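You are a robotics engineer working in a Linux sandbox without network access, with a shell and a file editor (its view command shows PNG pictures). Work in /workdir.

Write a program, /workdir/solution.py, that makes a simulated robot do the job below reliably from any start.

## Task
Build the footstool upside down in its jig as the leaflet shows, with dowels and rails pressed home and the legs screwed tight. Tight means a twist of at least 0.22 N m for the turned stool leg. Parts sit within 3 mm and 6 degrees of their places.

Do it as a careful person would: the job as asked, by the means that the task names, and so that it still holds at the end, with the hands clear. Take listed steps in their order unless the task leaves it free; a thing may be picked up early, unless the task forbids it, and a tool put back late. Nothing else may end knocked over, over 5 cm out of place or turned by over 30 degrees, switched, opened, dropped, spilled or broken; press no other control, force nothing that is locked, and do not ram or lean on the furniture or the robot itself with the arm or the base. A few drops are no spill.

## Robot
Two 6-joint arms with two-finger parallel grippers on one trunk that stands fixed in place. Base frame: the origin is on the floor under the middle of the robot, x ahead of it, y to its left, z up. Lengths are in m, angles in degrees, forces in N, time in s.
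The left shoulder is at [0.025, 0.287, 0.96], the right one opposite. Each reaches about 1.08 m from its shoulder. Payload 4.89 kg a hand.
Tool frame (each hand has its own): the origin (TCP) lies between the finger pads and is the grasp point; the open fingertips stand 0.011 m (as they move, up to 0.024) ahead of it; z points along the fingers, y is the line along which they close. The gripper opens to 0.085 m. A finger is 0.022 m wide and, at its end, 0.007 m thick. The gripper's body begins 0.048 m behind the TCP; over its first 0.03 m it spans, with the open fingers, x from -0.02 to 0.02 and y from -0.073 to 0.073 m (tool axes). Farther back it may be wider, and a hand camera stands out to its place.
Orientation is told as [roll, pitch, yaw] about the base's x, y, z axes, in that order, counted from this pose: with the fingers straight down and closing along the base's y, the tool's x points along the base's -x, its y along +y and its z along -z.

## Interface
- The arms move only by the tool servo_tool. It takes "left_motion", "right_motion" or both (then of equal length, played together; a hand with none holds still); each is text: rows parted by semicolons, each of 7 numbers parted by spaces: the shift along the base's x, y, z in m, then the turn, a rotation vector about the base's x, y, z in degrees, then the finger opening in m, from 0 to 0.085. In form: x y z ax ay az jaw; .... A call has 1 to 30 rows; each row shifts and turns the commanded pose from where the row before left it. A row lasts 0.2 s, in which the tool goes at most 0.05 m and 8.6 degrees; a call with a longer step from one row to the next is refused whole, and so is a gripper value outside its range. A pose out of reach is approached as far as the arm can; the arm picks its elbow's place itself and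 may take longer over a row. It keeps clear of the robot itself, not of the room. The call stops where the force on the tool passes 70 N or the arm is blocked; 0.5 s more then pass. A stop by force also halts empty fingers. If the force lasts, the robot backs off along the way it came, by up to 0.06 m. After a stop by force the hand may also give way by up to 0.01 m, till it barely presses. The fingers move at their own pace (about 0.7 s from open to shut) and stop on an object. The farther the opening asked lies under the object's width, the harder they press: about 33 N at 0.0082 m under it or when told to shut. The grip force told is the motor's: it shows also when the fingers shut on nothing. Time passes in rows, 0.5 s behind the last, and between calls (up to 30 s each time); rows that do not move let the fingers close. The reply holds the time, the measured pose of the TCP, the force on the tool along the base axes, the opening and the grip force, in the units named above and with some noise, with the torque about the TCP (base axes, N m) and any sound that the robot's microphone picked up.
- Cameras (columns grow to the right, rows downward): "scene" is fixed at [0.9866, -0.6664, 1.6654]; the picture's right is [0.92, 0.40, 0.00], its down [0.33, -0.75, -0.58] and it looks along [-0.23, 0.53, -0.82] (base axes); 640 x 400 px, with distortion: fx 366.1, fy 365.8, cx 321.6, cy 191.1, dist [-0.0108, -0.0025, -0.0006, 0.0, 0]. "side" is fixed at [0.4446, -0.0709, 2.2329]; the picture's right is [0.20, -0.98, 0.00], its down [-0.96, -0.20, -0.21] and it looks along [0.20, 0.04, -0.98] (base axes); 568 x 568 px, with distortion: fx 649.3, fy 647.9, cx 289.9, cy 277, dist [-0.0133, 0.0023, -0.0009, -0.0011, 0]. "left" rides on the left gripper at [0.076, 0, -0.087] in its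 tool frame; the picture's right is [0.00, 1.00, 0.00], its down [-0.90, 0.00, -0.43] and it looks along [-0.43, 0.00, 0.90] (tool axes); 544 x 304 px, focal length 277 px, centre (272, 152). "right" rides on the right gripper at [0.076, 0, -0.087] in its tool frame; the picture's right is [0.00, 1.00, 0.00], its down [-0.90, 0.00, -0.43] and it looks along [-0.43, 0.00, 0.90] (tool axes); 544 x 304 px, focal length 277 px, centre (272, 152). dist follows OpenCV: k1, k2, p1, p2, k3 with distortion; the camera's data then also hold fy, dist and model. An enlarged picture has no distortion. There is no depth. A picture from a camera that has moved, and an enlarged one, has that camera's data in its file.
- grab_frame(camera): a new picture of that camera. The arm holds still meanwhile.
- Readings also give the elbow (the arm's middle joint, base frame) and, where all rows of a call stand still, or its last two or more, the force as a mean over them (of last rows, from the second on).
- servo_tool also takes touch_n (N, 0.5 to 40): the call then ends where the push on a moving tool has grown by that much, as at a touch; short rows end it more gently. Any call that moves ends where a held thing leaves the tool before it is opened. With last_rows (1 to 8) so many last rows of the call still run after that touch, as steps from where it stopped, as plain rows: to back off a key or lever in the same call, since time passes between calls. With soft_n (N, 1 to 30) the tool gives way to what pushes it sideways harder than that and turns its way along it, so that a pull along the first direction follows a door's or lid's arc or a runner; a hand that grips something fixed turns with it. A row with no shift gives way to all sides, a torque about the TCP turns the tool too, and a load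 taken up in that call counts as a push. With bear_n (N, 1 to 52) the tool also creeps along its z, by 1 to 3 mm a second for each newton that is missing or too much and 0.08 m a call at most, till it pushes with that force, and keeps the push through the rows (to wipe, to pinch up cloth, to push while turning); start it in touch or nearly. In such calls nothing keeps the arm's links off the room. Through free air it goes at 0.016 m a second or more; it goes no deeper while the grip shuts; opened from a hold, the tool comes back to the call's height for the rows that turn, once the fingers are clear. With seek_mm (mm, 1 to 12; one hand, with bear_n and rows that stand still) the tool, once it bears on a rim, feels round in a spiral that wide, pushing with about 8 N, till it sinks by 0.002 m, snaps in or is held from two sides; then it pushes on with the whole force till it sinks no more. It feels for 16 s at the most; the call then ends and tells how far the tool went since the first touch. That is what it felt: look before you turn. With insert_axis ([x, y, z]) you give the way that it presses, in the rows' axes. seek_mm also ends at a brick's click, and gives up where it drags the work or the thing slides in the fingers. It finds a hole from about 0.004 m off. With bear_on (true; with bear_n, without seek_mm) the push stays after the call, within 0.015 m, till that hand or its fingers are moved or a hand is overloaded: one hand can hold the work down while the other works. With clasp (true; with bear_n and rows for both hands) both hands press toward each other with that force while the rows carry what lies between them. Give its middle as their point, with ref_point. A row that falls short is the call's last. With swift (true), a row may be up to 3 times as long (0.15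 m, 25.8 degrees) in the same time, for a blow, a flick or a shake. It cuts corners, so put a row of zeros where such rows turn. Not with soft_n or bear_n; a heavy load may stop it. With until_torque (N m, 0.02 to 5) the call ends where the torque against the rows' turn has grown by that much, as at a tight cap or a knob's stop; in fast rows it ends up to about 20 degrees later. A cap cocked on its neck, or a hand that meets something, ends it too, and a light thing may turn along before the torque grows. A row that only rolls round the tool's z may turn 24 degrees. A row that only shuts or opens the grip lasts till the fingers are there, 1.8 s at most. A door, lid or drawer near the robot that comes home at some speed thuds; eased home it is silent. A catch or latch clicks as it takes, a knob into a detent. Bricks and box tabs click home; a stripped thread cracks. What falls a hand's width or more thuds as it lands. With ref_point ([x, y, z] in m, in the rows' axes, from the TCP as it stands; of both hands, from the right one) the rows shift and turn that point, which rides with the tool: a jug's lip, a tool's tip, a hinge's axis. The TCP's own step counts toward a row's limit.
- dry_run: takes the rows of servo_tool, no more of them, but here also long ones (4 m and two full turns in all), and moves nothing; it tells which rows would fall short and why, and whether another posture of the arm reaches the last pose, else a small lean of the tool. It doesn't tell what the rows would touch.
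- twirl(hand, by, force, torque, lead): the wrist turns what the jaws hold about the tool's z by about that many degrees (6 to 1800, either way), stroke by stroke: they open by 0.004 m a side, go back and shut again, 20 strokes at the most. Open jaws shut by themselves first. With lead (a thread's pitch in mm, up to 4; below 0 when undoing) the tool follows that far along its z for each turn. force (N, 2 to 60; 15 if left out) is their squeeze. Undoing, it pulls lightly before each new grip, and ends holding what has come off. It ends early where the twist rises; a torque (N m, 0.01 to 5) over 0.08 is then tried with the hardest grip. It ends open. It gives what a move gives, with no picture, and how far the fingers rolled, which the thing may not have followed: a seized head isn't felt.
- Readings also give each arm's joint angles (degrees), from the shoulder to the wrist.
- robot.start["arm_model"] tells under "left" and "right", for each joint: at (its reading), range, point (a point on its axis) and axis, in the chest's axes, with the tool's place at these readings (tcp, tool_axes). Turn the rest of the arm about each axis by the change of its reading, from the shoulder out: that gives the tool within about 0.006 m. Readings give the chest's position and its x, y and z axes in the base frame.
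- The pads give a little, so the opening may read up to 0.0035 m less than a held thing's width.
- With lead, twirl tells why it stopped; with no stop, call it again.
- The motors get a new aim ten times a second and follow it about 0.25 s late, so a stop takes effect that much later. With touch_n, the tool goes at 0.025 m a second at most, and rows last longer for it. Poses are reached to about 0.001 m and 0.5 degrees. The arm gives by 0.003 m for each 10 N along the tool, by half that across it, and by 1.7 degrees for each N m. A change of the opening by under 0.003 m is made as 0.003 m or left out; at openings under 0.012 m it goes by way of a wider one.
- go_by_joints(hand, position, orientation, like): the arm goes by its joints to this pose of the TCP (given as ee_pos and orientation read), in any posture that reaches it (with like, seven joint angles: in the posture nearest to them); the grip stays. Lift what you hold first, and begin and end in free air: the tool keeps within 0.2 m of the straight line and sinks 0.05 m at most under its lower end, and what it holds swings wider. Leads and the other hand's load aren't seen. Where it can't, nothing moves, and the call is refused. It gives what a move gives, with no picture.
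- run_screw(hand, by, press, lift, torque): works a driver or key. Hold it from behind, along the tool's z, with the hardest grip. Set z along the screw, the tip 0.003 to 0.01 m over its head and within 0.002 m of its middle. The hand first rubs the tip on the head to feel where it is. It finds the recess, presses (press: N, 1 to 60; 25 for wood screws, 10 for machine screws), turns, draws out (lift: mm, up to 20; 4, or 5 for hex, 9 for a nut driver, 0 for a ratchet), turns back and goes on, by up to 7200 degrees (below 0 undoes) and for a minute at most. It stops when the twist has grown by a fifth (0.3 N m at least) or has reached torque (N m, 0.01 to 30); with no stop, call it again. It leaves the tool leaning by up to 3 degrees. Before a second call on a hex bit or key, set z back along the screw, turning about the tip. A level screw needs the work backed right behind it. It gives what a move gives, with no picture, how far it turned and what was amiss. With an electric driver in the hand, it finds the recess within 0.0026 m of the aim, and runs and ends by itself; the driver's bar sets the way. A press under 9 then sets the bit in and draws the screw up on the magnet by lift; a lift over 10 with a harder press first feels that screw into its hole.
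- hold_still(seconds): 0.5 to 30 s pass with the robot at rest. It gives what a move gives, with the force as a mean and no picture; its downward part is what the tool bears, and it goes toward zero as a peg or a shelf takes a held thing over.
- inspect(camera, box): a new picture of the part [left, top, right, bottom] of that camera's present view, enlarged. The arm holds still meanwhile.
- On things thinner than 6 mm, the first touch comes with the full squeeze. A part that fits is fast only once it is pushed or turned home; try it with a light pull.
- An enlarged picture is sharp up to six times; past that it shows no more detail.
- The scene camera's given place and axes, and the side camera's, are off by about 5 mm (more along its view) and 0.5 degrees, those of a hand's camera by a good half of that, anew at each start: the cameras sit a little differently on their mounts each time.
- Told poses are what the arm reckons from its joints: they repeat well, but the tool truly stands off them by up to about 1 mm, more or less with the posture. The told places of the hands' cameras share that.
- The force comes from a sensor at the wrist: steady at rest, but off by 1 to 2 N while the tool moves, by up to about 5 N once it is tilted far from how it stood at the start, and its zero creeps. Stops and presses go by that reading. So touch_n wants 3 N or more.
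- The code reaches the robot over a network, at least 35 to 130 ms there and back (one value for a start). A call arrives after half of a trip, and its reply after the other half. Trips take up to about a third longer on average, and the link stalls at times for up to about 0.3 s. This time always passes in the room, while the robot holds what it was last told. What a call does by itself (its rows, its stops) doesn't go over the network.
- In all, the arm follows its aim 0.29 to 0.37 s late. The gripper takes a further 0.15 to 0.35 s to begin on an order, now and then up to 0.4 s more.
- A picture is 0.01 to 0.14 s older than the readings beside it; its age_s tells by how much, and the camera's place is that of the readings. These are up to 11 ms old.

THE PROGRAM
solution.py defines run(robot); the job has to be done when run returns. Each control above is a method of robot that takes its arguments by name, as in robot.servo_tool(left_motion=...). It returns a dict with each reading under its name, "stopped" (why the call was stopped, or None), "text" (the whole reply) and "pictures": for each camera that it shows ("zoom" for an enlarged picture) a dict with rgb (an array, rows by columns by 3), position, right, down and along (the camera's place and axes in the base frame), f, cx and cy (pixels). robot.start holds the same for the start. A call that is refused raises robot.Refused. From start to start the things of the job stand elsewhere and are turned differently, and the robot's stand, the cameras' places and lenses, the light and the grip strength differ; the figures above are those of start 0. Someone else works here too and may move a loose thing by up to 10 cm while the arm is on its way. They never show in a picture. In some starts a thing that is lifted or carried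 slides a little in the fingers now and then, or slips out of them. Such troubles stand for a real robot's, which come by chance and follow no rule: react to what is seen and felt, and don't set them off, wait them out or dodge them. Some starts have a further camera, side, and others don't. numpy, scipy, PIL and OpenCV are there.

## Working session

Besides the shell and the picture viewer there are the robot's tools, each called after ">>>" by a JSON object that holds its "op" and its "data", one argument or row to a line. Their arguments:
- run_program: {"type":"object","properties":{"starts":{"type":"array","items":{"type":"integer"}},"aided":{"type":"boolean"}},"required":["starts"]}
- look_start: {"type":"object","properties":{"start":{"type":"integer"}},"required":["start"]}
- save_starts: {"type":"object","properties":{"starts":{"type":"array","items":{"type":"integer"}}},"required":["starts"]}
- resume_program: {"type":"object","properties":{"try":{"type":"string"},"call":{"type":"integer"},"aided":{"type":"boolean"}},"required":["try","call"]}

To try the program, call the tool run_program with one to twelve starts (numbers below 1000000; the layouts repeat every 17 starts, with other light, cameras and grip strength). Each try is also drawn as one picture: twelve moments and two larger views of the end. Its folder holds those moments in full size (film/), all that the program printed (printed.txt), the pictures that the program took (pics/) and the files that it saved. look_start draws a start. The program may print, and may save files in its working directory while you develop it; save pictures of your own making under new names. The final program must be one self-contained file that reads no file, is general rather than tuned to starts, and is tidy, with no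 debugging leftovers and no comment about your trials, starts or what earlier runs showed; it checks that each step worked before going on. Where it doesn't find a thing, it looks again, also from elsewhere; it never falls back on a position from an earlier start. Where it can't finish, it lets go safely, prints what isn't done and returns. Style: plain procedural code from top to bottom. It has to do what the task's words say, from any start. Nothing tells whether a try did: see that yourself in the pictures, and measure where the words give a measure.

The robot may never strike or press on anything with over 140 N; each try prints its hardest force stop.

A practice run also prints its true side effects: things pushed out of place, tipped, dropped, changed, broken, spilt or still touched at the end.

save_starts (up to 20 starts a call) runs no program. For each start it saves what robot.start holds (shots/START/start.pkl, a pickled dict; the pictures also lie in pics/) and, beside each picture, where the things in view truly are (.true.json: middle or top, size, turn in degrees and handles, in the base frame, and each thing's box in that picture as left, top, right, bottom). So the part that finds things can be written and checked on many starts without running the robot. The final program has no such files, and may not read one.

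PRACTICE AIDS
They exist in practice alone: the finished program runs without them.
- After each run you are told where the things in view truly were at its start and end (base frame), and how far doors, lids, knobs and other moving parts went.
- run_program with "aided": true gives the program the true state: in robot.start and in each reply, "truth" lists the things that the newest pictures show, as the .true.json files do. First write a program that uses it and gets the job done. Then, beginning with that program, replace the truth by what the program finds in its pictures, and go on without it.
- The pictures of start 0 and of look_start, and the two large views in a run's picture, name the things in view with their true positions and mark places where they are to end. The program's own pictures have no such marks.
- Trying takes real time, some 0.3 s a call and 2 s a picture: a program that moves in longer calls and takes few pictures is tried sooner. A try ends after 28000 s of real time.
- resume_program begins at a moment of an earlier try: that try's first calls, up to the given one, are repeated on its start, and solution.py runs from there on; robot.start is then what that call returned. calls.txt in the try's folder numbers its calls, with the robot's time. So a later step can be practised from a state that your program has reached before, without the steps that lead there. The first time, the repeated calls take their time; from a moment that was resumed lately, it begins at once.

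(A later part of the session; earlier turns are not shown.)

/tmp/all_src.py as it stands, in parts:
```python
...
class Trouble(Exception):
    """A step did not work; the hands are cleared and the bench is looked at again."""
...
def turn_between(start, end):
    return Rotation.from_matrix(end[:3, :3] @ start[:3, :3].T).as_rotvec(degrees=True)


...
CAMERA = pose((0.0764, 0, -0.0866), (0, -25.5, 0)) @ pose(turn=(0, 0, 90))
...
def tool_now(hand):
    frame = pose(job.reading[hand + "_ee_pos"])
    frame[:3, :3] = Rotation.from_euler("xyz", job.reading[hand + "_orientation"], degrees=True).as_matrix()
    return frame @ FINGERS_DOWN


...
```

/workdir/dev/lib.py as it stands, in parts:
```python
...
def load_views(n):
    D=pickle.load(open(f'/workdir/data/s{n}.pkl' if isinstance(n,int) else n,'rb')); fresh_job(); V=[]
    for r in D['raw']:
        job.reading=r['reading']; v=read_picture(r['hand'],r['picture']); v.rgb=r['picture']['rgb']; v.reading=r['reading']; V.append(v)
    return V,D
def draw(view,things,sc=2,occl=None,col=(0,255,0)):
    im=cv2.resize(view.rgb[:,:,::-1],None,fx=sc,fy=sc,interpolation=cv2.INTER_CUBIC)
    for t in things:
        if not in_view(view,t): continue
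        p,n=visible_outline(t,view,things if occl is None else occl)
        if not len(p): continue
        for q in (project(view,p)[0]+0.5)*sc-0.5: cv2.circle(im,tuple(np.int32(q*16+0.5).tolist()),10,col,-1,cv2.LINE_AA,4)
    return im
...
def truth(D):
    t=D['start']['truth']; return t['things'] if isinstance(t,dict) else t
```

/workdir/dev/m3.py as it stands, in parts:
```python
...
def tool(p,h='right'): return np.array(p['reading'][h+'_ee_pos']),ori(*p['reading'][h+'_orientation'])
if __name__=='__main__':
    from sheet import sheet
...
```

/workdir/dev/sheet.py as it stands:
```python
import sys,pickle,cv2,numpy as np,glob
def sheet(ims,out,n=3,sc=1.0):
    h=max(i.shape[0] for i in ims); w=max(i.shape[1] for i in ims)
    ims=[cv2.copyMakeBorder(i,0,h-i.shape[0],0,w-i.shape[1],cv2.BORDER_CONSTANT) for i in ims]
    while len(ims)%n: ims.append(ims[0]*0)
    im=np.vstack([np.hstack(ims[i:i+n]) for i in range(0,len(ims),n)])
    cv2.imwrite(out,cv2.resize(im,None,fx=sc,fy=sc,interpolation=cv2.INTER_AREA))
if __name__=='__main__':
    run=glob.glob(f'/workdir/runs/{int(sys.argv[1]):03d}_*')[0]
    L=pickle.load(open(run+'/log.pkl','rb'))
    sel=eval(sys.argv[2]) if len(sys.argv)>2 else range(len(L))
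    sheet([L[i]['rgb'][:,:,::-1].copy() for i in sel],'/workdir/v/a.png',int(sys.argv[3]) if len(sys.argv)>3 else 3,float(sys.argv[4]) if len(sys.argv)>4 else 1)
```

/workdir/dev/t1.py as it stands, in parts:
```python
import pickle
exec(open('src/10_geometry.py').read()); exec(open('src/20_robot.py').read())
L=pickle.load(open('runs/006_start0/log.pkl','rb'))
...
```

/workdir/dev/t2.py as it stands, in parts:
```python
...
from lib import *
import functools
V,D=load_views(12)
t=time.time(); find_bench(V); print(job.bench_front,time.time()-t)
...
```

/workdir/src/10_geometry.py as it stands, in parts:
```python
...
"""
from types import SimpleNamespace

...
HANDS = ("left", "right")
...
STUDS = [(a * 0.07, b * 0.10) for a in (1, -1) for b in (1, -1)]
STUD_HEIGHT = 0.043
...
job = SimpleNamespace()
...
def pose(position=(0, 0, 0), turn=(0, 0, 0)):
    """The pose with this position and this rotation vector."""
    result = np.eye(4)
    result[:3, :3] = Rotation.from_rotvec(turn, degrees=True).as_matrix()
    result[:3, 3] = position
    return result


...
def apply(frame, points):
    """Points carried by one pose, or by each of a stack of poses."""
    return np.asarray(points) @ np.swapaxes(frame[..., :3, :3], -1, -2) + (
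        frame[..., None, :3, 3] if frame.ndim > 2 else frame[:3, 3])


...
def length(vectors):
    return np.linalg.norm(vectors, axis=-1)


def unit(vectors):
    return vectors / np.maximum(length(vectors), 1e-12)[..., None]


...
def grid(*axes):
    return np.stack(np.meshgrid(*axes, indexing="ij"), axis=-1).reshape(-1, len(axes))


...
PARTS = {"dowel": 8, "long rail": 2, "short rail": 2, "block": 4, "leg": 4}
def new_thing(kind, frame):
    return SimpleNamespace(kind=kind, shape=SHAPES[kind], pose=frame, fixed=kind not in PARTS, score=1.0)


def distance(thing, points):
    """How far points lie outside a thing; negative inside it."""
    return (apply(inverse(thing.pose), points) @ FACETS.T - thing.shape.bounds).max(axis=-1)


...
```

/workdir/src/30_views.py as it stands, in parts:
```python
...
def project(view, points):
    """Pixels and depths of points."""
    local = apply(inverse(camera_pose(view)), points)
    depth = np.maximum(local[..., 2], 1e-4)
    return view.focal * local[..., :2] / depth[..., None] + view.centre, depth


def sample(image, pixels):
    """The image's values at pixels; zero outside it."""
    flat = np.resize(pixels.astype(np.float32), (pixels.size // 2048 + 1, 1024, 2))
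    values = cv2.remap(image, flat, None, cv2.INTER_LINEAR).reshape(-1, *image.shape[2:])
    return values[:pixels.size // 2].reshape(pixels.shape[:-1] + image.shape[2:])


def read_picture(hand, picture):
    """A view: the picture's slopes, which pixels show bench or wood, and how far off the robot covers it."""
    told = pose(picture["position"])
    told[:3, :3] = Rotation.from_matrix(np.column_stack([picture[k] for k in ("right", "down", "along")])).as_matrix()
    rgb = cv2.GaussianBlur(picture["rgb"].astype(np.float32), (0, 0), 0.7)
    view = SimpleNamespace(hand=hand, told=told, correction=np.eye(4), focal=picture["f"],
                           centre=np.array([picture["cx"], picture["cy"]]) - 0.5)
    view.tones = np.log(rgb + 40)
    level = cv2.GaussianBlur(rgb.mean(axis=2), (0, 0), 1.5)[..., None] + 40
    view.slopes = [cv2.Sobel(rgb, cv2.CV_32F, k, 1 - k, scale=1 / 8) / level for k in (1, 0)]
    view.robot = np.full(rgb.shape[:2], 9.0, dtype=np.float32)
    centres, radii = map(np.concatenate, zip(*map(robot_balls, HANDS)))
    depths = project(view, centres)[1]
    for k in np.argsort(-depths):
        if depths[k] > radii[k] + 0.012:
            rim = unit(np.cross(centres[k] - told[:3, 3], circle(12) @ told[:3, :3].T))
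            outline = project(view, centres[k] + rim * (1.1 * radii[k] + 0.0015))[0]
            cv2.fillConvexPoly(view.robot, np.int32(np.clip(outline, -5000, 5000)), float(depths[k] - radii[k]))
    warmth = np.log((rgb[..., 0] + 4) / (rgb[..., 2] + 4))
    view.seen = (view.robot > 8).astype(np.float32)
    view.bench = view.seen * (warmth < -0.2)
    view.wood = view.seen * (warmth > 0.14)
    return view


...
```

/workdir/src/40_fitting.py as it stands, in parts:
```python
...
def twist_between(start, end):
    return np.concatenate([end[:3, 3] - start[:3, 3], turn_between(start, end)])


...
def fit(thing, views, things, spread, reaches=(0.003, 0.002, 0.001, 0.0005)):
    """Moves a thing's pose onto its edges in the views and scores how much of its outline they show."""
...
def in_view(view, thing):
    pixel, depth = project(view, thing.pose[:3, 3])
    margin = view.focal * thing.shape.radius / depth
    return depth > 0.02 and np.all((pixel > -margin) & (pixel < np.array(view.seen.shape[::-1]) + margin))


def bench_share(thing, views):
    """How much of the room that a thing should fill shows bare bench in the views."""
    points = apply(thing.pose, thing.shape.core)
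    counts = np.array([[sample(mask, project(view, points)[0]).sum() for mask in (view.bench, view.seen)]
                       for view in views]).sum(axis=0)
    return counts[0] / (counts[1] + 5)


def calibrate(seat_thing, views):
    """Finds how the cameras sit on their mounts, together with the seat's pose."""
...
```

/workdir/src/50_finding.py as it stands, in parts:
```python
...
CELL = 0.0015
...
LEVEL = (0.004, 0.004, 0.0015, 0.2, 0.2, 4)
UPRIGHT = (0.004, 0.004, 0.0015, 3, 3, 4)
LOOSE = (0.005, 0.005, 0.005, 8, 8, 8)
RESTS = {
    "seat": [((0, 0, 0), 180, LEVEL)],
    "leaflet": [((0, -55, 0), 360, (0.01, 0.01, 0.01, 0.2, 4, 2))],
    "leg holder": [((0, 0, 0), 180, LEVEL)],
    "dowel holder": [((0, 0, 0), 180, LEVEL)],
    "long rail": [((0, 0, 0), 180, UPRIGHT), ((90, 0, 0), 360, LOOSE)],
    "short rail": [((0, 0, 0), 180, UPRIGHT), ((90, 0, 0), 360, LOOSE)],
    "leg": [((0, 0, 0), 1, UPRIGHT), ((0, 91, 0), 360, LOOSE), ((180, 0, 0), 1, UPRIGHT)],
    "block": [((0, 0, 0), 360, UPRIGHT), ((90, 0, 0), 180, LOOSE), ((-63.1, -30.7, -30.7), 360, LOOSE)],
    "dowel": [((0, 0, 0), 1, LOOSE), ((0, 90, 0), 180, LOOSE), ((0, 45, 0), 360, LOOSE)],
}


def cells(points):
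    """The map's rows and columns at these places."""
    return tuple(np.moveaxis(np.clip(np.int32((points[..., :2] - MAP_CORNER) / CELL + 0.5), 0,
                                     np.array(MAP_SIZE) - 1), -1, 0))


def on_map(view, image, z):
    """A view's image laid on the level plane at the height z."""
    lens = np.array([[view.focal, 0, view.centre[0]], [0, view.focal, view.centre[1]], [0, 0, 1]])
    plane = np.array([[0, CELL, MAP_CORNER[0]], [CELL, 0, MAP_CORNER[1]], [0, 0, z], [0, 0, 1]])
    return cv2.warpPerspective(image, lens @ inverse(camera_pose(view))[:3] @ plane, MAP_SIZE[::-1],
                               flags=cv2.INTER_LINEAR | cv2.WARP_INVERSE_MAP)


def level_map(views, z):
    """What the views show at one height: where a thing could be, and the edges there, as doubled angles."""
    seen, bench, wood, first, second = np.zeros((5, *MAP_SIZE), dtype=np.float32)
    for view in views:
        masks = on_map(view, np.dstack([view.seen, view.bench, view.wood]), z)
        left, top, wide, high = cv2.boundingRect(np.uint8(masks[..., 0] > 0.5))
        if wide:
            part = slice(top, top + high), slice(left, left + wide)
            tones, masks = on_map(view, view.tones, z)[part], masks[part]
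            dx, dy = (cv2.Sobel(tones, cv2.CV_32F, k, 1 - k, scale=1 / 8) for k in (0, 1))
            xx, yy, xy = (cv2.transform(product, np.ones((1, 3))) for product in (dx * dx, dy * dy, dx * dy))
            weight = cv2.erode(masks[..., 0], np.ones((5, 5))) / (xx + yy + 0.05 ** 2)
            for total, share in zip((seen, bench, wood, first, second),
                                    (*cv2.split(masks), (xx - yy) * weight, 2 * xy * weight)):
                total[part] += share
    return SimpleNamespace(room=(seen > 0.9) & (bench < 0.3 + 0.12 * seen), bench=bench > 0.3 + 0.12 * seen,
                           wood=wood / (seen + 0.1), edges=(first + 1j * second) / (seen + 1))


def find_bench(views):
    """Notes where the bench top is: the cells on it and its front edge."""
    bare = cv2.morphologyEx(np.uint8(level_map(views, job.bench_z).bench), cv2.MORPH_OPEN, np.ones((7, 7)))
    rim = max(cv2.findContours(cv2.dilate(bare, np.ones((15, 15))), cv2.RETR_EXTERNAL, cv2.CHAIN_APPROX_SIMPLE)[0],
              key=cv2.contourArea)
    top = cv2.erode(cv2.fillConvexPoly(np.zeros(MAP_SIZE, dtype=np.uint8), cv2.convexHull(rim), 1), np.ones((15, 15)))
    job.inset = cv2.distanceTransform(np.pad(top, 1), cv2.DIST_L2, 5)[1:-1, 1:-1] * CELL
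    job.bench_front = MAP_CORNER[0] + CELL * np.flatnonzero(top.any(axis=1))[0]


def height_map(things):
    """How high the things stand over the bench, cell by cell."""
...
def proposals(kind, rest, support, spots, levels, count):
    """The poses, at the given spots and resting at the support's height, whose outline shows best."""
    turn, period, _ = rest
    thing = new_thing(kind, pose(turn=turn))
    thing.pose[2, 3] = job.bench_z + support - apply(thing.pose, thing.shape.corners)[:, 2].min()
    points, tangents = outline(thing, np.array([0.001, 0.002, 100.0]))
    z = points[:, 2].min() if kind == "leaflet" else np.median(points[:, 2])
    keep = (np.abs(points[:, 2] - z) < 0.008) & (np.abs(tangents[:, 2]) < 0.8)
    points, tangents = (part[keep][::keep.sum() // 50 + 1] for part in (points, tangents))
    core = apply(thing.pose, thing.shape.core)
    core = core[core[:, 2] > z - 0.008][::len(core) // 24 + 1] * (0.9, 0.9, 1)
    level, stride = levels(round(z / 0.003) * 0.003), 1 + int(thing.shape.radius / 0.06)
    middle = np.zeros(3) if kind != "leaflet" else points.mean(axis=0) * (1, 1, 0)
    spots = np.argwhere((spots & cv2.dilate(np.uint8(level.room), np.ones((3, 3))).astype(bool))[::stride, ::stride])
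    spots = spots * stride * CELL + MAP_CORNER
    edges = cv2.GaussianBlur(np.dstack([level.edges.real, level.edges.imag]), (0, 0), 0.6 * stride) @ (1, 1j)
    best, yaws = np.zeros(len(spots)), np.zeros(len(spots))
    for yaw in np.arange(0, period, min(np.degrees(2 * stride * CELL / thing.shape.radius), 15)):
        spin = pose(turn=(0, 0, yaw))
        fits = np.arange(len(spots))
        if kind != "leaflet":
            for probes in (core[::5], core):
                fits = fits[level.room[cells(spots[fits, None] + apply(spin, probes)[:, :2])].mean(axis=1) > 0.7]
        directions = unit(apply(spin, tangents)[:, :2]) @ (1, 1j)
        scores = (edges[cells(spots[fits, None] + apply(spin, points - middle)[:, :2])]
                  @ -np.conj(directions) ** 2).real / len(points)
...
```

```bash
cd /workdir; python3 - <<'E'
s=open('src/30_views.py').read()
s=s.replace('''    warmth = np.log((rgb[..., 0] + 4) / (rgb[..., 2] + 4))
    view.seen = (view.robot > 8).astype(np.float32)
    view.bench = view.seen * (warmth < -0.2)
    view.wood = view.seen * (warmth > 0.14)
    return view
''','''    view.warmth = np.log((rgb[..., 0] + 4) / (rgb[..., 2] + 4))
    view.seen = view.robot > 8
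    return view


def masks(view):
    """Three layers: where the view is free of the robot, where it shows bare bench and where wood."""
    warmth = view.warmth - job.bench_warmth[view.hand]
    return np.float32(np.dstack([view.seen, view.seen & (warmth < 0.22), view.seen & (warmth > 0.46)]))
''')
s=s.replace('''"""A view: the picture's slopes, which pixels show bench or wood, and how far off the robot covers it."""''','''"""A view: the picture's tones, slopes and warmth of colour, and how far off the robot covers it."""''')
open('src/30_views.py','w').write(s)
s=open('src/40_fitting.py').read()
s=s.replace('''    points = apply(thing.pose, thing.shape.core)
    counts = np.array([[sample(mask, project(view, points)[0]).sum() for mask in (view.bench, view.seen)]
                       for view in views]).sum(axis=0)
    return counts[0] / (counts[1] + 5)
''','''    points = apply(thing.pose, thing.shape.core)
    seen, bench, _ = sum((sample(masks(view), project(view, points)[0]).sum(axis=0)
                          for view in views if in_view(view, thing)), np.zeros(3))
    return bench / (seen + 5)
''')
open('src/40_fitting.py','w').write(s)
s=open('src/50_finding.py').read()
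a=s.index('RESTS = {'); b=s.index('def cells')
s=s[:a]+'''RESTS = {
    "seat": [((0, 0, 0), 180, LEVEL)],
    "leaflet": [((0, -55, 0), 90, (0.01, 0.01, 0.01, 0.2, 4, 2))],
    "leg holder": [((0, 0, 0), 180, LEVEL)],
    "dowel holder": [((0, 0, 0), 180, LEVEL)],
    "long rail": [((0, 0, 0), 180, UPRIGHT), ((90, 0, 0), 360, LOOSE)],
    "short rail": [((0, 0, 0), 180, UPRIGHT), ((90, 0, 0), 360, LOOSE)],
    "leg": [((0, 0, 0), 1, UPRIGHT), ((0, 91, 0), 360, LOOSE), ((180, 0, 0), 1, UPRIGHT)],
    "block": [((0, 0, 0), 360, UPRIGHT), ((90, 0, 0), 180, LOOSE), ((-85.0, 35.2, -35.2), 360, LOOSE)],
    "dowel": [((0, 0, 0), 1, LOOSE), ((0, 90, 0), 180, LOOSE), ((0, 45, 0), 360, LOOSE)],
}


'''+s[b:]
s=s.replace('''        masks = on_map(view, np.dstack([view.seen, view.bench, view.wood]), z)
        left, top, wide, high = cv2.boundingRect(np.uint8(masks[..., 0] > 0.5))''','''        layers = on_map(view, masks(view), z)
        left, top, wide, high = cv2.boundingRect(np.uint8(layers[..., 0] > 0.5))''')
s=s.replace("tones, masks = on_map(view, view.tones, z)[part], masks[part]","tones, layers = on_map(view, view.tones, z)[part], layers[part]")
s=s.replace("cv2.erode(masks[..., 0]","cv2.erode(layers[..., 0]").replace("cv2.split(masks)","cv2.split(layers)")
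s=s.replace('''    """Notes where the bench top is: the cells on it and its front edge."""
''','''    """Notes the bench top's colour in each camera, how far each cell lies inside it, and its front edge."""
    job.bench_warmth = {hand: np.median([np.percentile(view.warmth[view.seen], 20)
                                         for view in views if view.hand == hand]) for hand in HANDS}
''')
s=s.replace("core = core[core[:, 2] > z - 0.008][::len(core) // 24 + 1] * (0.9, 0.9, 1)","core = core[np.abs(core[:, 2] - z) < 0.013]\n    core = core[::len(core) // 24 + 1] * (0.9, 0.9, 1)")
s=s.replace("for yaw in np.arange(0, period, min(","for yaw in np.arange(-period // 2, period // 2, min(")
s+='''def with_fittings(thing):
    """A thing with what is fixed to it: the seat's studs and the jig's stops, or a holder's pegs."""
    fittings = []
    if thing.kind == "seat":
        fittings += [("stud", pose((x, y, STUD_HEIGHT / 2))) for x, y in STUDS]
        fittings += [("stop", pose((x, y, -0.012))) for x, y in grid((-0.129, 0.129), (-0.044, 0.044))]
        fittings += [("stop", pose((x, y, -0.012), (0, 0, 90))) for x, y in grid((-0.05, 0.05), (-0.159, 0.159))]
    if thing.kind == "leg holder":
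        fittings += [("peg", pose((x, 0, 0.012))) for x in np.arange(-1.5, 2) * 0.07]
    return [thing] + [new_thing(kind, thing.pose @ place) for kind, place in fittings]


def overlaps(thing, things):
    """Whether a thing reaches well into one of the others."""
    def inside(a, b):
        return np.mean(distance(a, apply(b.pose, b.shape.core)) < -0.001) > 0.08
    return any(inside(thing, other) or inside(other, thing) for other in things if other.kind != "peg"
               and length(other.pose[:3, 3] - thing.pose[:3, 3]) < other.shape.radius + thing.shape.radius)


def candidates(kind, rest, views, levels, area, count):
    """Things of a kind, resting in one way on the bench or on other things, fitted to the views."""
    heights = height_map(job.things)
    spans_things = kind == "leg" and rest[2] is LOOSE
    found = []
    for support in (0, 0.013, 0.018, 0.025, 0.032) if kind in PARTS else (0,):
        spots = heights < support + 0.004 if spans_things else np.abs(heights - support) < 0.003
        spots &= area & (job.inset > (0.06 if kind == "leaflet" else 0))
        if spots.any():
            found += proposals(kind, rest, support, spots, levels, count)
    things = [new_thing(kind, frame) for _, frame in sorted(found, key=lambda pair: -pair[0])[:2 * count]]
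    for thing in things:
        fit(thing, views, job.things, rest[2])
        thing.score -= 2 * bench_share(thing, views)
    return sorted(things, key=lambda thing: -thing.score)


def identify(views, wanted, area):
    """Adds things to the model of the bench, the plainest first, till it has the wanted number of each."""
    levels = functools.lru_cache(None)(lambda z: level_map(views, z))

    def missing(kind):
        return wanted.get(kind, 0) - sum(thing.kind == kind for thing in job.things)

    for least_score, rests in ((0.5, slice(1)), (0.5, slice(3)), (0.33, slice(3))):
        for kind in RESTS:
            for rest in RESTS[kind][rests]:
                for thing in candidates(kind, rest, views, levels, area, missing(kind) + 4) if missing(kind) > 0 else []:
                    if missing(kind) > 0 and thing.score > least_score and not overlaps(thing, job.things):
                        job.things += with_fittings(thing)


'''
open('src/50_finding.py','w').write(s)
s=open('src/10_geometry.py').read()
s=s.replace("from types import","import functools\nfrom types import")
open('src/10_geometry.py','w').write(s)
E
python3 - <<'E'
import sys; sys.path.insert(0,'dev')
from lib import *
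# rotation for block on its slanted side
n=unit(np.array([1,1,0.])); R=pose(turn=(-90,0,0))@pose(turn=(0,0,45)); print(apply(R,n), Rotation.from_matrix(R[:3,:3]).as_rotvec(degrees=True))
for n in (0,5,7,11):
    V,D=load_views(n); find_bench(V); print(job.bench_warmth,job.bench_front)
    levels=functools.lru_cache(None)(lambda z: level_map(V,z))
    S=candidates('seat',RESTS['seat'][0],V,levels,job.inset>0,1)[0]; print(S.pose[:3,3],S.score)
    t=time.time(); calibrate(S,V); fit(S,V,[],LEVEL); print(S.pose[:3,3],S.score,[twist_between(np.eye(4),job.mount[h])*[1000,1000,1000,1,1,1] for h in HANDS],time.time()-t)
E
```

```text
[-0.  0. -1.] [-84.9232  35.1763  35.1763]
{'left': np.float32(-0.44805944), 'right': np.float32(-0.32459742)} 0.519
[ 0.7918 -0.0027  0.7518] 0.24344806769490823
[ 0.7908 -0.0014  0.7576] 0.7567758595560196 [array([-1.8879,  1.8328, -0.6481, -0.039 , -0.0144, -0.2451]), array([ 1.1453,  1.6871, -7.7645,  0.3442,  0.096 , -0.1349])] 0.18201947212219238
{'left': np.float32(-0.2801916), 'right': np.float32(-0.2830041)} 0.47700000000000004
[0.7903 0.0498 0.7593] 0.5031345501225085
[0.7911 0.05   0.7584] 0.7248025129515417 [array([ 1.2952,  5.1902, -0.4945,  0.351 ,  0.0443,  0.1517]), array([-1.2431,  2.8316,  0.4513,  0.4059,  0.0431, -0.0824])] 0.18271446228027344
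{'left': np.float32(-0.48994115), 'right': np.float32(-0.4688574)} 0.47550000000000003
[0.7882 0.1511 0.7618] 0.6061189763345262
[0.7887 0.1507 0.7586] 0.7721922620222916 [array([0.9094, 0.4756, 1.5671, 0.1429, 0.022 , 0.0742]), array([-2.5247,  0.7433,  4.9497,  0.1298,  0.1581, -0.0453])] 0.16038846969604492
{'left': np.float32(-0.27100912), 'right': np.float32(-0.27281108)} 0.519
[0.7909 0.0022 0.7604] 0.4297800992996016
[ 0.7894 -0.      0.7577] 0.8043851422464365 [array([ 0.5539, -0.1848,  0.8671,  0.4236, -0.2073, -0.1626]), array([-1.4827, -2.2898,  3.2879, -0.2339, -0.1415,  0.0655])] 0.19109129905700684
```

```bash
cd /workdir; sed -i 's/((-85.0, 35.2, -35.2), 360/((-84.9, 35.2, 35.2), 360/' src/50_finding.py; python3 - <<'E'
import sys; sys.path.insert(0,'dev')
from lib import *
ims=[]
for n in (0,5,7,11,4,10):
    V,D=load_views(n); find_bench(V)
    m=sum(on_map(v,masks(v),0.74) for v in V)
    im=np.uint8(np.dstack([m[...,1]/(m[...,0]+1e-3)*255,m[...,2]/(m[...,0]+1e-3)*255,(m[...,1]>0.3+0.12*m[...,0])*128]))
    ims.append(np.ascontiguousarray(im[::-1,::-1]))
sheet(ims,'v/a.png',2,0.7)
E
```

```text
(no output)
```

View /workdir/v/a.png

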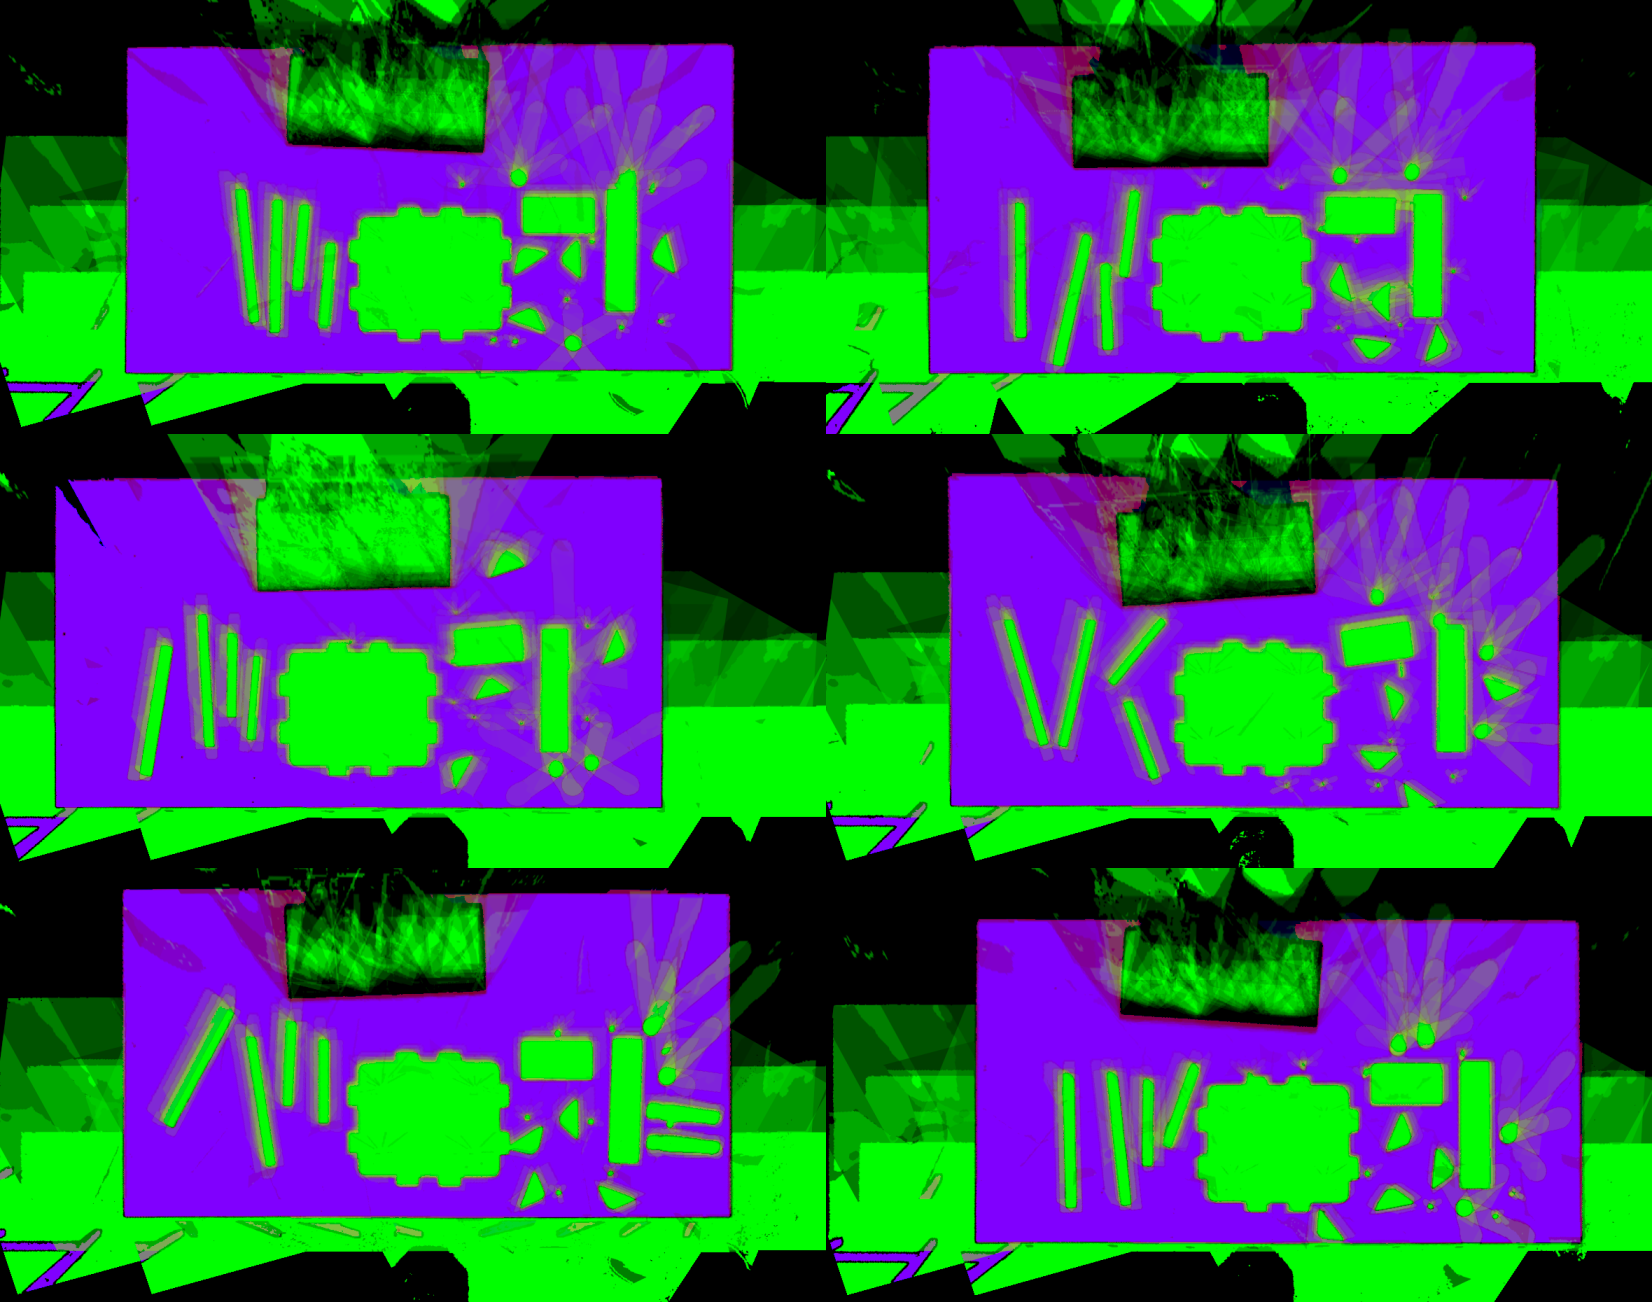

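```bash
cd /workdir; python3 - <<'E'
s=open('src/50_finding.py').read()
a=s.index('    bare = cv2.morph'); b=s.index('    job.inset =')
s=s[:a]+'''    bare = cv2.morphologyEx(np.uint8(level_map(views, job.bench_z).bench), cv2.MORPH_OPEN, np.ones((31, 31)))
    patches = [rim for rim in cv2.findContours(bare, cv2.RETR_EXTERNAL, cv2.CHAIN_APPROX_SIMPLE)[0]
               if cv2.contourArea(rim) * CELL ** 2 > 0.02]
    if not patches:
        raise Trouble("the bench is not to be seen")
    top = cv2.fillConvexPoly(np.zeros_like(bare), np.int32(cv2.boxPoints(cv2.minAreaRect(np.vstack(patches)))), 1)
'''+s[b:]
open('src/50_finding.py','w').write(s)
E
cat > dev/t3.py <<'E'
import sys; sys.path.insert(0,'dev')
from lib import *
NAME={'bored corner block':'block','fluted dowel':'dowel','long stool rail':'long rail','short stool rail':'short rail'}
def survey(n):
    V,D=load_views(n); t=time.time(); find_bench(V)
    levels=functools.lru_cache(None)(lambda z: level_map(V,z))
    S=candidates('seat',RESTS['seat'][0],V,levels,job.inset>0,1)[0]
    calibrate(S,V); fit(S,V,[],LEVEL); job.things=with_fittings(S)
    identify(V,{'leaflet':1,'leg holder':1,'dowel holder':1,**PARTS},job.inset>0)
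    return V,D,time.time()-t
def report(n):
    V,D,dt=survey(n); out=[f'== {n} {dt:.1f}s front {job.bench_front:.3f} seat {job.things[0].pose[:3,3]}']
    T=truth(D)
    for kind in RESTS:
        l=[]
        for th in job.things:
            if th.kind!=kind: continue
            c=th.pose[:3,3]; e=''
            ts=[t for t in T if NAME.get(t['name'])==kind]
            if kind=='block': c=apply(th.pose,np.array([0,0.004,0]))
            if ts: e='/%.1f'%(1000*min(length(c-t['centre']) for t in ts))
            tilt=np.degrees(np.arccos(th.pose[2,2]))
            l.append('%.2f%s%s'%(th.score,e,'<%.0f'%tilt if tilt>3 else ''))
        out.append(f'{kind}: '+' '.join(l)+(' MISSING' if len(l)<PARTS.get(kind,1) else ''))
    pickle.dump([(t.kind,t.pose,t.score) for t in job.things]+[job.mount],open(f'/workdir/data/m{n}.pkl','wb'))
    return out[0]+'\n   '+' | '.join(out[1:])
if __name__=='__main__':
    import multiprocessing as mp
    cv2.setNumThreads(1)
    with mp.Pool(2) as p:
        for r in p.imap(report,eval(sys.argv[1])): print(r,flush=True)
E
OMP_NUM_THREADS=1 python3 dev/t3.py "[0,5,4,11]"
```

```text
== 0 37.5s front 0.581 seat [ 0.7908 -0.0014  0.7576]
   seat: 0.76 | leaflet: 0.36<52 | leg holder: 0.51 | dowel holder: 0.77 | long rail: 0.90/2.2 0.87/1.7 | short rail: 0.90/1.8 0.88/2.0 | leg: 0.81 0.79 0.73 0.72 | block: 0.77/1.9 0.77/1.9 0.75/1.5 0.73/1.9 | dowel: 0.77/1.9 0.76/2.7 0.75/1.7 0.74/1.8 0.73/1.8 0.72/2.5<3 0.70/1.8 0.68/1.8
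== 5 96.3s front 0.579 seat [0.7911 0.05   0.7584]
   seat: 0.72 | leaflet: 0.75<60 | leg holder: 0.48 | dowel holder: 0.58 | long rail: 0.92/1.5 0.90/1.4 | short rail: 0.87/1.4 0.85/1.6 | leg: 0.80 0.79 0.86<92 0.84<93 | block: 0.74/1.0 0.70/0.9 0.67/1.5 MISSING | dowel: 0.75/0.8 0.73/0.8 0.72/1.2 0.71/0.6 0.67/1.1 0.66/1.1 0.66/0.9 0.64/1.2
== 4 41.5s front 0.630 seat [0.8396 0.0011 0.7579]
   seat: 0.78 | leaflet: 0.88<61 | leg holder: 0.54 | dowel holder: 0.81 | long rail: 0.93/1.0 0.86/0.9 | short rail: 0.93/1.8 0.89/1.4 | leg: 0.79 0.78 0.91<92 0.89<91 | block: 0.78/1.6 0.76/1.1 0.74/1.0 0.73/0.8 | dowel: 0.76/0.8 0.76/1.3 0.71/1.0 0.71/1.2 0.69/1.0 0.67/0.8 0.67/1.3 0.53/1.4
== 11 39.6s front 0.579 seat [ 0.7894 -0.      0.7577]
   seat: 0.80 | leaflet: 0.83<60 | leg holder: 0.62 | dowel holder: 0.84 | long rail: 0.94/0.8 0.89/1.4 | short rail: 0.90/0.6 0.89/0.9 | leg: 0.84 0.83 0.82 0.79 | block: 0.80/1.1 0.80/1.4 0.79/1.0 0.77/1.5 | dowel: 0.78/1.1 0.78/1.5 0.75/1.1 0.74/0.7 0.72/0.9 0.71/1.1 0.68/0.8 0.78/1.6<90
```

```bash
cd /workdir; cat > dev/t4.py <<'E'
import sys; sys.path.insert(0,'dev')
from lib import *
def load_model(n):
    V,D=load_views(n); find_bench(V); M=pickle.load(open(f'data/m{n}.pkl','rb')); job.mount=M[-1]
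    job.things=[new_thing(k,p) for k,p,s in M[:-1]]; return V,D
E
python3 - <<'E'
import sys; sys.path.insert(0,'dev')
from t4 import *
NAME={'bored corner block':'block','fluted dowel':'dowel','long stool rail':'long rail','short stool rail':'short rail'}
for n in (0,4,11):
    V,D=load_model(n); T=truth(D)
    for kind in ('block','dowel','long rail','short rail'):
        E=[]
        for th in job.things:
            if th.kind==kind:
                c=apply(th.pose,np.array([0,0.004 if kind=='block' else 0,0]))
                E.append(min((c-t['centre'] for t in T if NAME.get(t['name'])==kind),key=length)*1000)
        print(n,kind,np.mean(E,0).round(1),np.std(E,0).round(1))
    print([(t.kind,t.pose[:3,3]) for t in job.things if t.kind in('leg holder','dowel holder','leg','leaflet')])
V,D=load_model(11)
sheet([draw(V[i],job.things,2) for i in (9,12,15,18,5,7)],'v/a.png',2,0.9)
E
```

```text
0 block [ 1.  -1.2 -0.7] [0.2 0.1 0.4]
0 dowel [ 0.7 -1.8 -0.3] [0.3 0.3 0.5]
0 long rail [ 0.7 -1.6 -0.7] [0.1 0.3 0.2]
0 short rail [ 0.6 -1.7 -0.3] [0.3 0.2 0.1]
[('leg holder', array([ 0.8484, -0.4105,  0.7498])), ('dowel holder', array([ 0.9163, -0.2765,  0.7511])), ('leg', array([ 0.9958, -0.1914,  0.8152])), ('leg', array([ 0.6397, -0.3075,  0.8148])), ('leg', array([ 0.9044, -0.394 ,  0.8331])), ('leg', array([ 0.9913, -0.4244,  0.815 ])), ('leaflet', array([1.1518, 0.0742, 0.8582]))]
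4 block [-0.3  0.8 -0.7] [0.1 0.4 0.1]
4 dowel [-0.8  0.6 -0. ] [0.1 0.2 0.4]
4 long rail [-0.2  0.9  0.1] [0.4 0.1 0.1]
4 short rail [-0.5  1.5 -0.1] [0.  0.2 0.1]
[('leaflet', array([1.1772, 0.0922, 0.8707])), ('leg holder', array([ 0.8717, -0.4212,  0.7503])), ('dowel holder', array([ 0.9648, -0.2741,  0.7511])), ('leg', array([ 1.0372, -0.4774,  0.8154])), ('leg', array([ 0.9313, -0.5102,  0.8153])), ('leg', array([ 0.783 , -0.5422,  0.7567])), ('leg', array([ 0.8486, -0.5418,  0.7567]))]
11 block [-0.8 -0.5 -0.7] [0.3 0.4 0.2]
11 dowel [-0.9 -0.2 -0.1] [0.3 0.3 0.4]
11 long rail [-0.7  0.7 -0.4] [0.2 0.1 0.2]
11 short rail [-0.6  0.2 -0.3] [0.2 0.3 0.1]
[('leaflet', array([1.0948, 0.0801, 0.8709])), ('leg holder', array([ 0.8361, -0.4203,  0.7507])), ('dowel holder', array([ 0.9278, -0.2631,  0.7513])), ('leg', array([ 1.0263, -0.2624,  0.8156])), ('leg', array([ 0.976 , -0.3934,  0.8155])), ('leg', array([ 0.9089, -0.4964,  0.8155])), ('leg', array([ 0.7418, -0.4844,  0.815 ]))]
```

View /workdir/v/a.png

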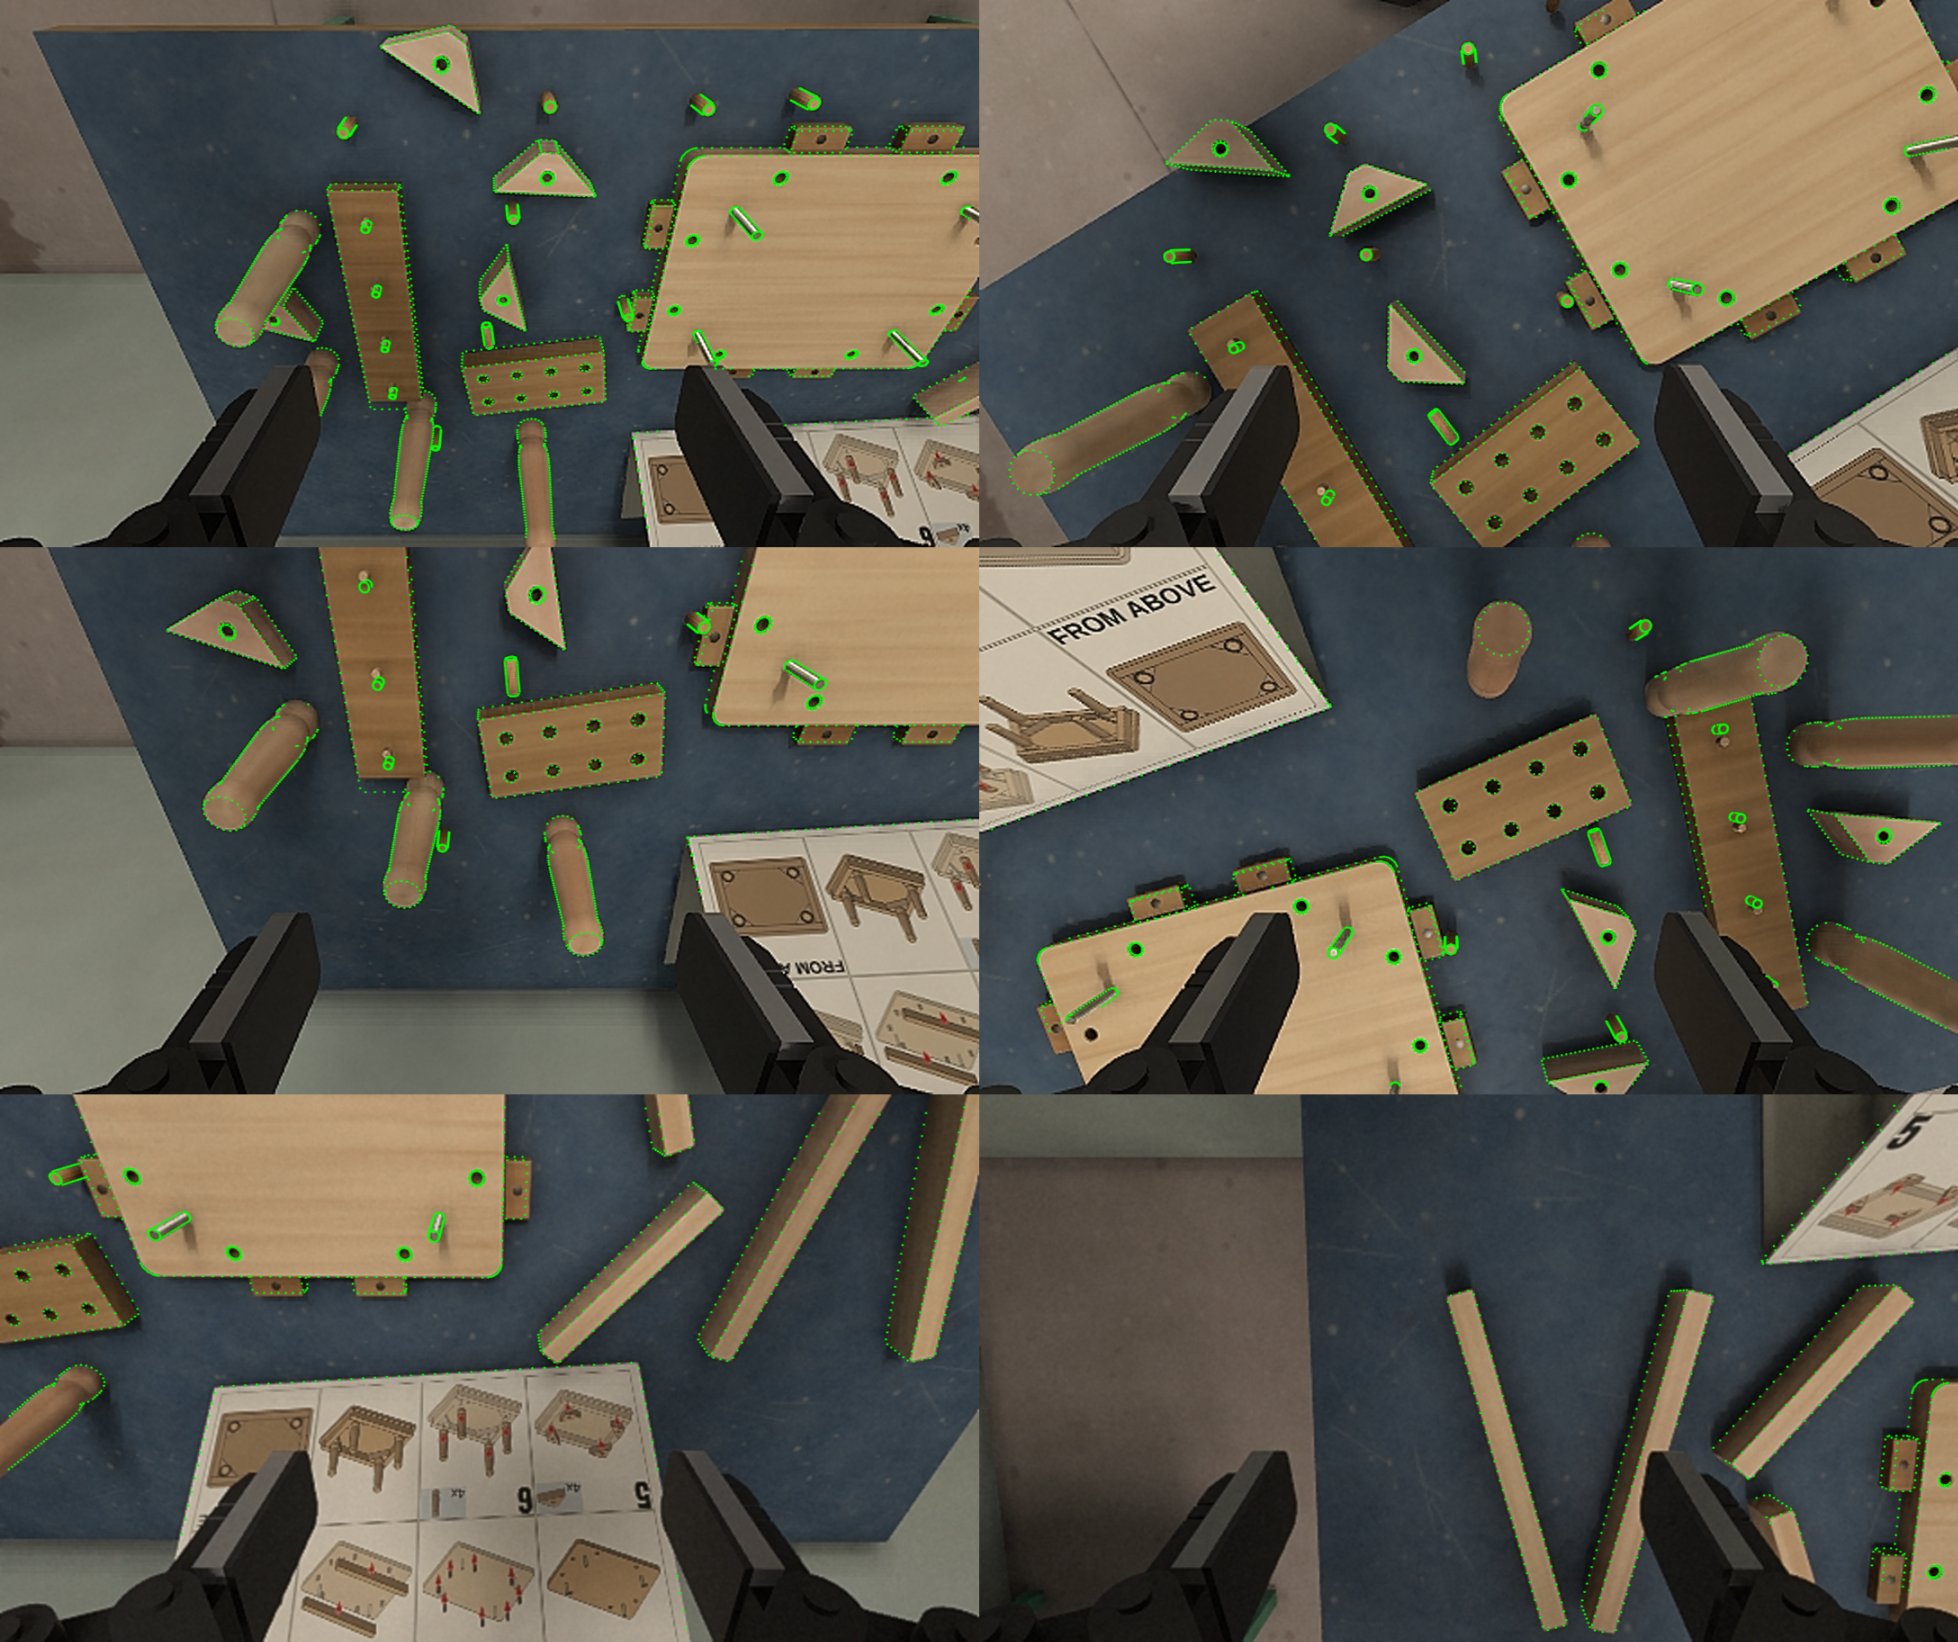

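```bash
cd /workdir; python3 - <<'E'
import sys; sys.path.insert(0,'dev')
from t4 import *
NAME={'bored corner block':'block','fluted dowel':'dowel','long stool rail':'long rail','short stool rail':'short rail'}
for n in (0,4,11,5):
    V,D=load_model(n); T=truth(D)
    dd=[]
    for v in V:
        job.reading=v.reading; v.tcp=tool_now(v.hand)@CAMERA; v.cam=v.told
        dd.append(np.r_[(v.told[:3,3]-v.tcp[:3,3])*1000,turn_between(v.tcp,v.told)])
    if n==0: print(np.round(dd,2))
    for mode in ('cam','tcp'):
        for v in V: v.told=getattr(v,mode)
        job.mount={h:np.eye(4) for h in HANDS}; S=job.things[0]; calibrate(S,V); calibrate(S,V)
        # residual: per view refit of seat
        r=[]
        for v in V:
            t=new_thing('seat',S.pose); fit(t,[v],job.things[1:],(0.003,0.003,0.003,0.01,0.01,0.3))
            if t.evidence>300: r.append((t.pose[:3,3]-S.pose[:3,3])*1000)
        E=[]
        for th in job.things:
            if th.kind=='dowel':
                fit(th,V,job.things,LOOSE); E.append(min((th.pose[:3,3]-t['centre'] for t in T if NAME.get(t['name'])=='dowel'),key=length)*1000)
        print(n,mode,'view scatter',np.std(r,0).round(2),len(r),'dowel err',np.mean(E,0).round(1),S.pose[:3,3])
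E
```

```text
[[-0.02 -1.16  0.96 -0.03 -0.05  0.  ]
 [ 0.2  -0.5   0.84 -0.12 -0.06 -0.04]
 [-0.32 -1.39  1.56 -0.02 -0.1  -0.04]
 [-0.07 -0.99  0.46 -0.1   0.1  -0.03]
 [-0.08 -0.8   0.65 -0.03 -0.08  0.06]
 [-0.15 -0.9   1.01 -0.05 -0.11  0.02]
 [-0.15 -0.78  0.97 -0.04 -0.15 -0.01]
 [-0.54 -0.97  1.09 -0.03 -0.12 -0.05]
 [ 0.05 -0.79 -0.69 -0.01 -0.13 -0.03]
 [ 0.16 -0.8  -0.46 -0.14 -0.05 -0.03]
 [-0.04 -0.86 -0.27 -0.08 -0.05  0.03]
 [ 0.17 -0.72 -0.24 -0.02 -0.14 -0.01]
 [ 0.56 -1.14 -0.54 -0.01 -0.11  0.01]
 [ 0.3  -1.1  -0.6  -0.02 -0.14 -0.03]
 [ 0.09 -0.75 -0.5  -0.04 -0.04 -0.02]
 [-0.08 -0.8  -0.35 -0.07 -0.14  0.01]
 [ 0.42 -0.4  -0.55 -0.1  -0.12 -0.02]
 [-0.07 -0.83 -0.54 -0.02 -0.15 -0.01]
 [-0.04 -1.18 -0.81 -0.03 -0.09 -0.03]
 [-0.23 -0.99 -0.68 -0.05 -0.15 -0.03]]
0 cam view scatter [0.17 0.21 0.22] 5 dowel err [ 0.7 -1.8 -0.5] [ 0.7908 -0.0014  0.7574]
0 tcp view scatter [0.12 0.42 0.25] 5 dowel err [-0.2 -0.5 -0.1] [ 0.7898 -0.0001  0.7578]
4 cam view scatter [0.24 0.19 0.33] 7 dowel err [-0.8  0.6 -0. ] [0.8396 0.0011 0.7578]
4 tcp view scatter [0.28 0.2  0.42] 7 dowel err [-0.4 -0.3 -0.1] [0.84   0.0003 0.7577]
11 cam view scatter [0.14 0.22 0.18] 5 dowel err [-0.9 -0.2 -0.2] [ 0.7894 -0.      0.7576]
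11 tcp view scatter [0.15 0.27 0.32] 5 dowel err [-0.2  0.1 -0.2] [0.79   0.0003 0.7577]
5 cam view scatter [0.32 0.22 0.37] 6 dowel err [ 0.6 -0.3  0.7] [0.7911 0.05   0.7585]
5 tcp view scatter [0.31 0.26 0.32] 7 dowel err [-0.2 -0.   0.6] [0.7903 0.0505 0.7581]
```

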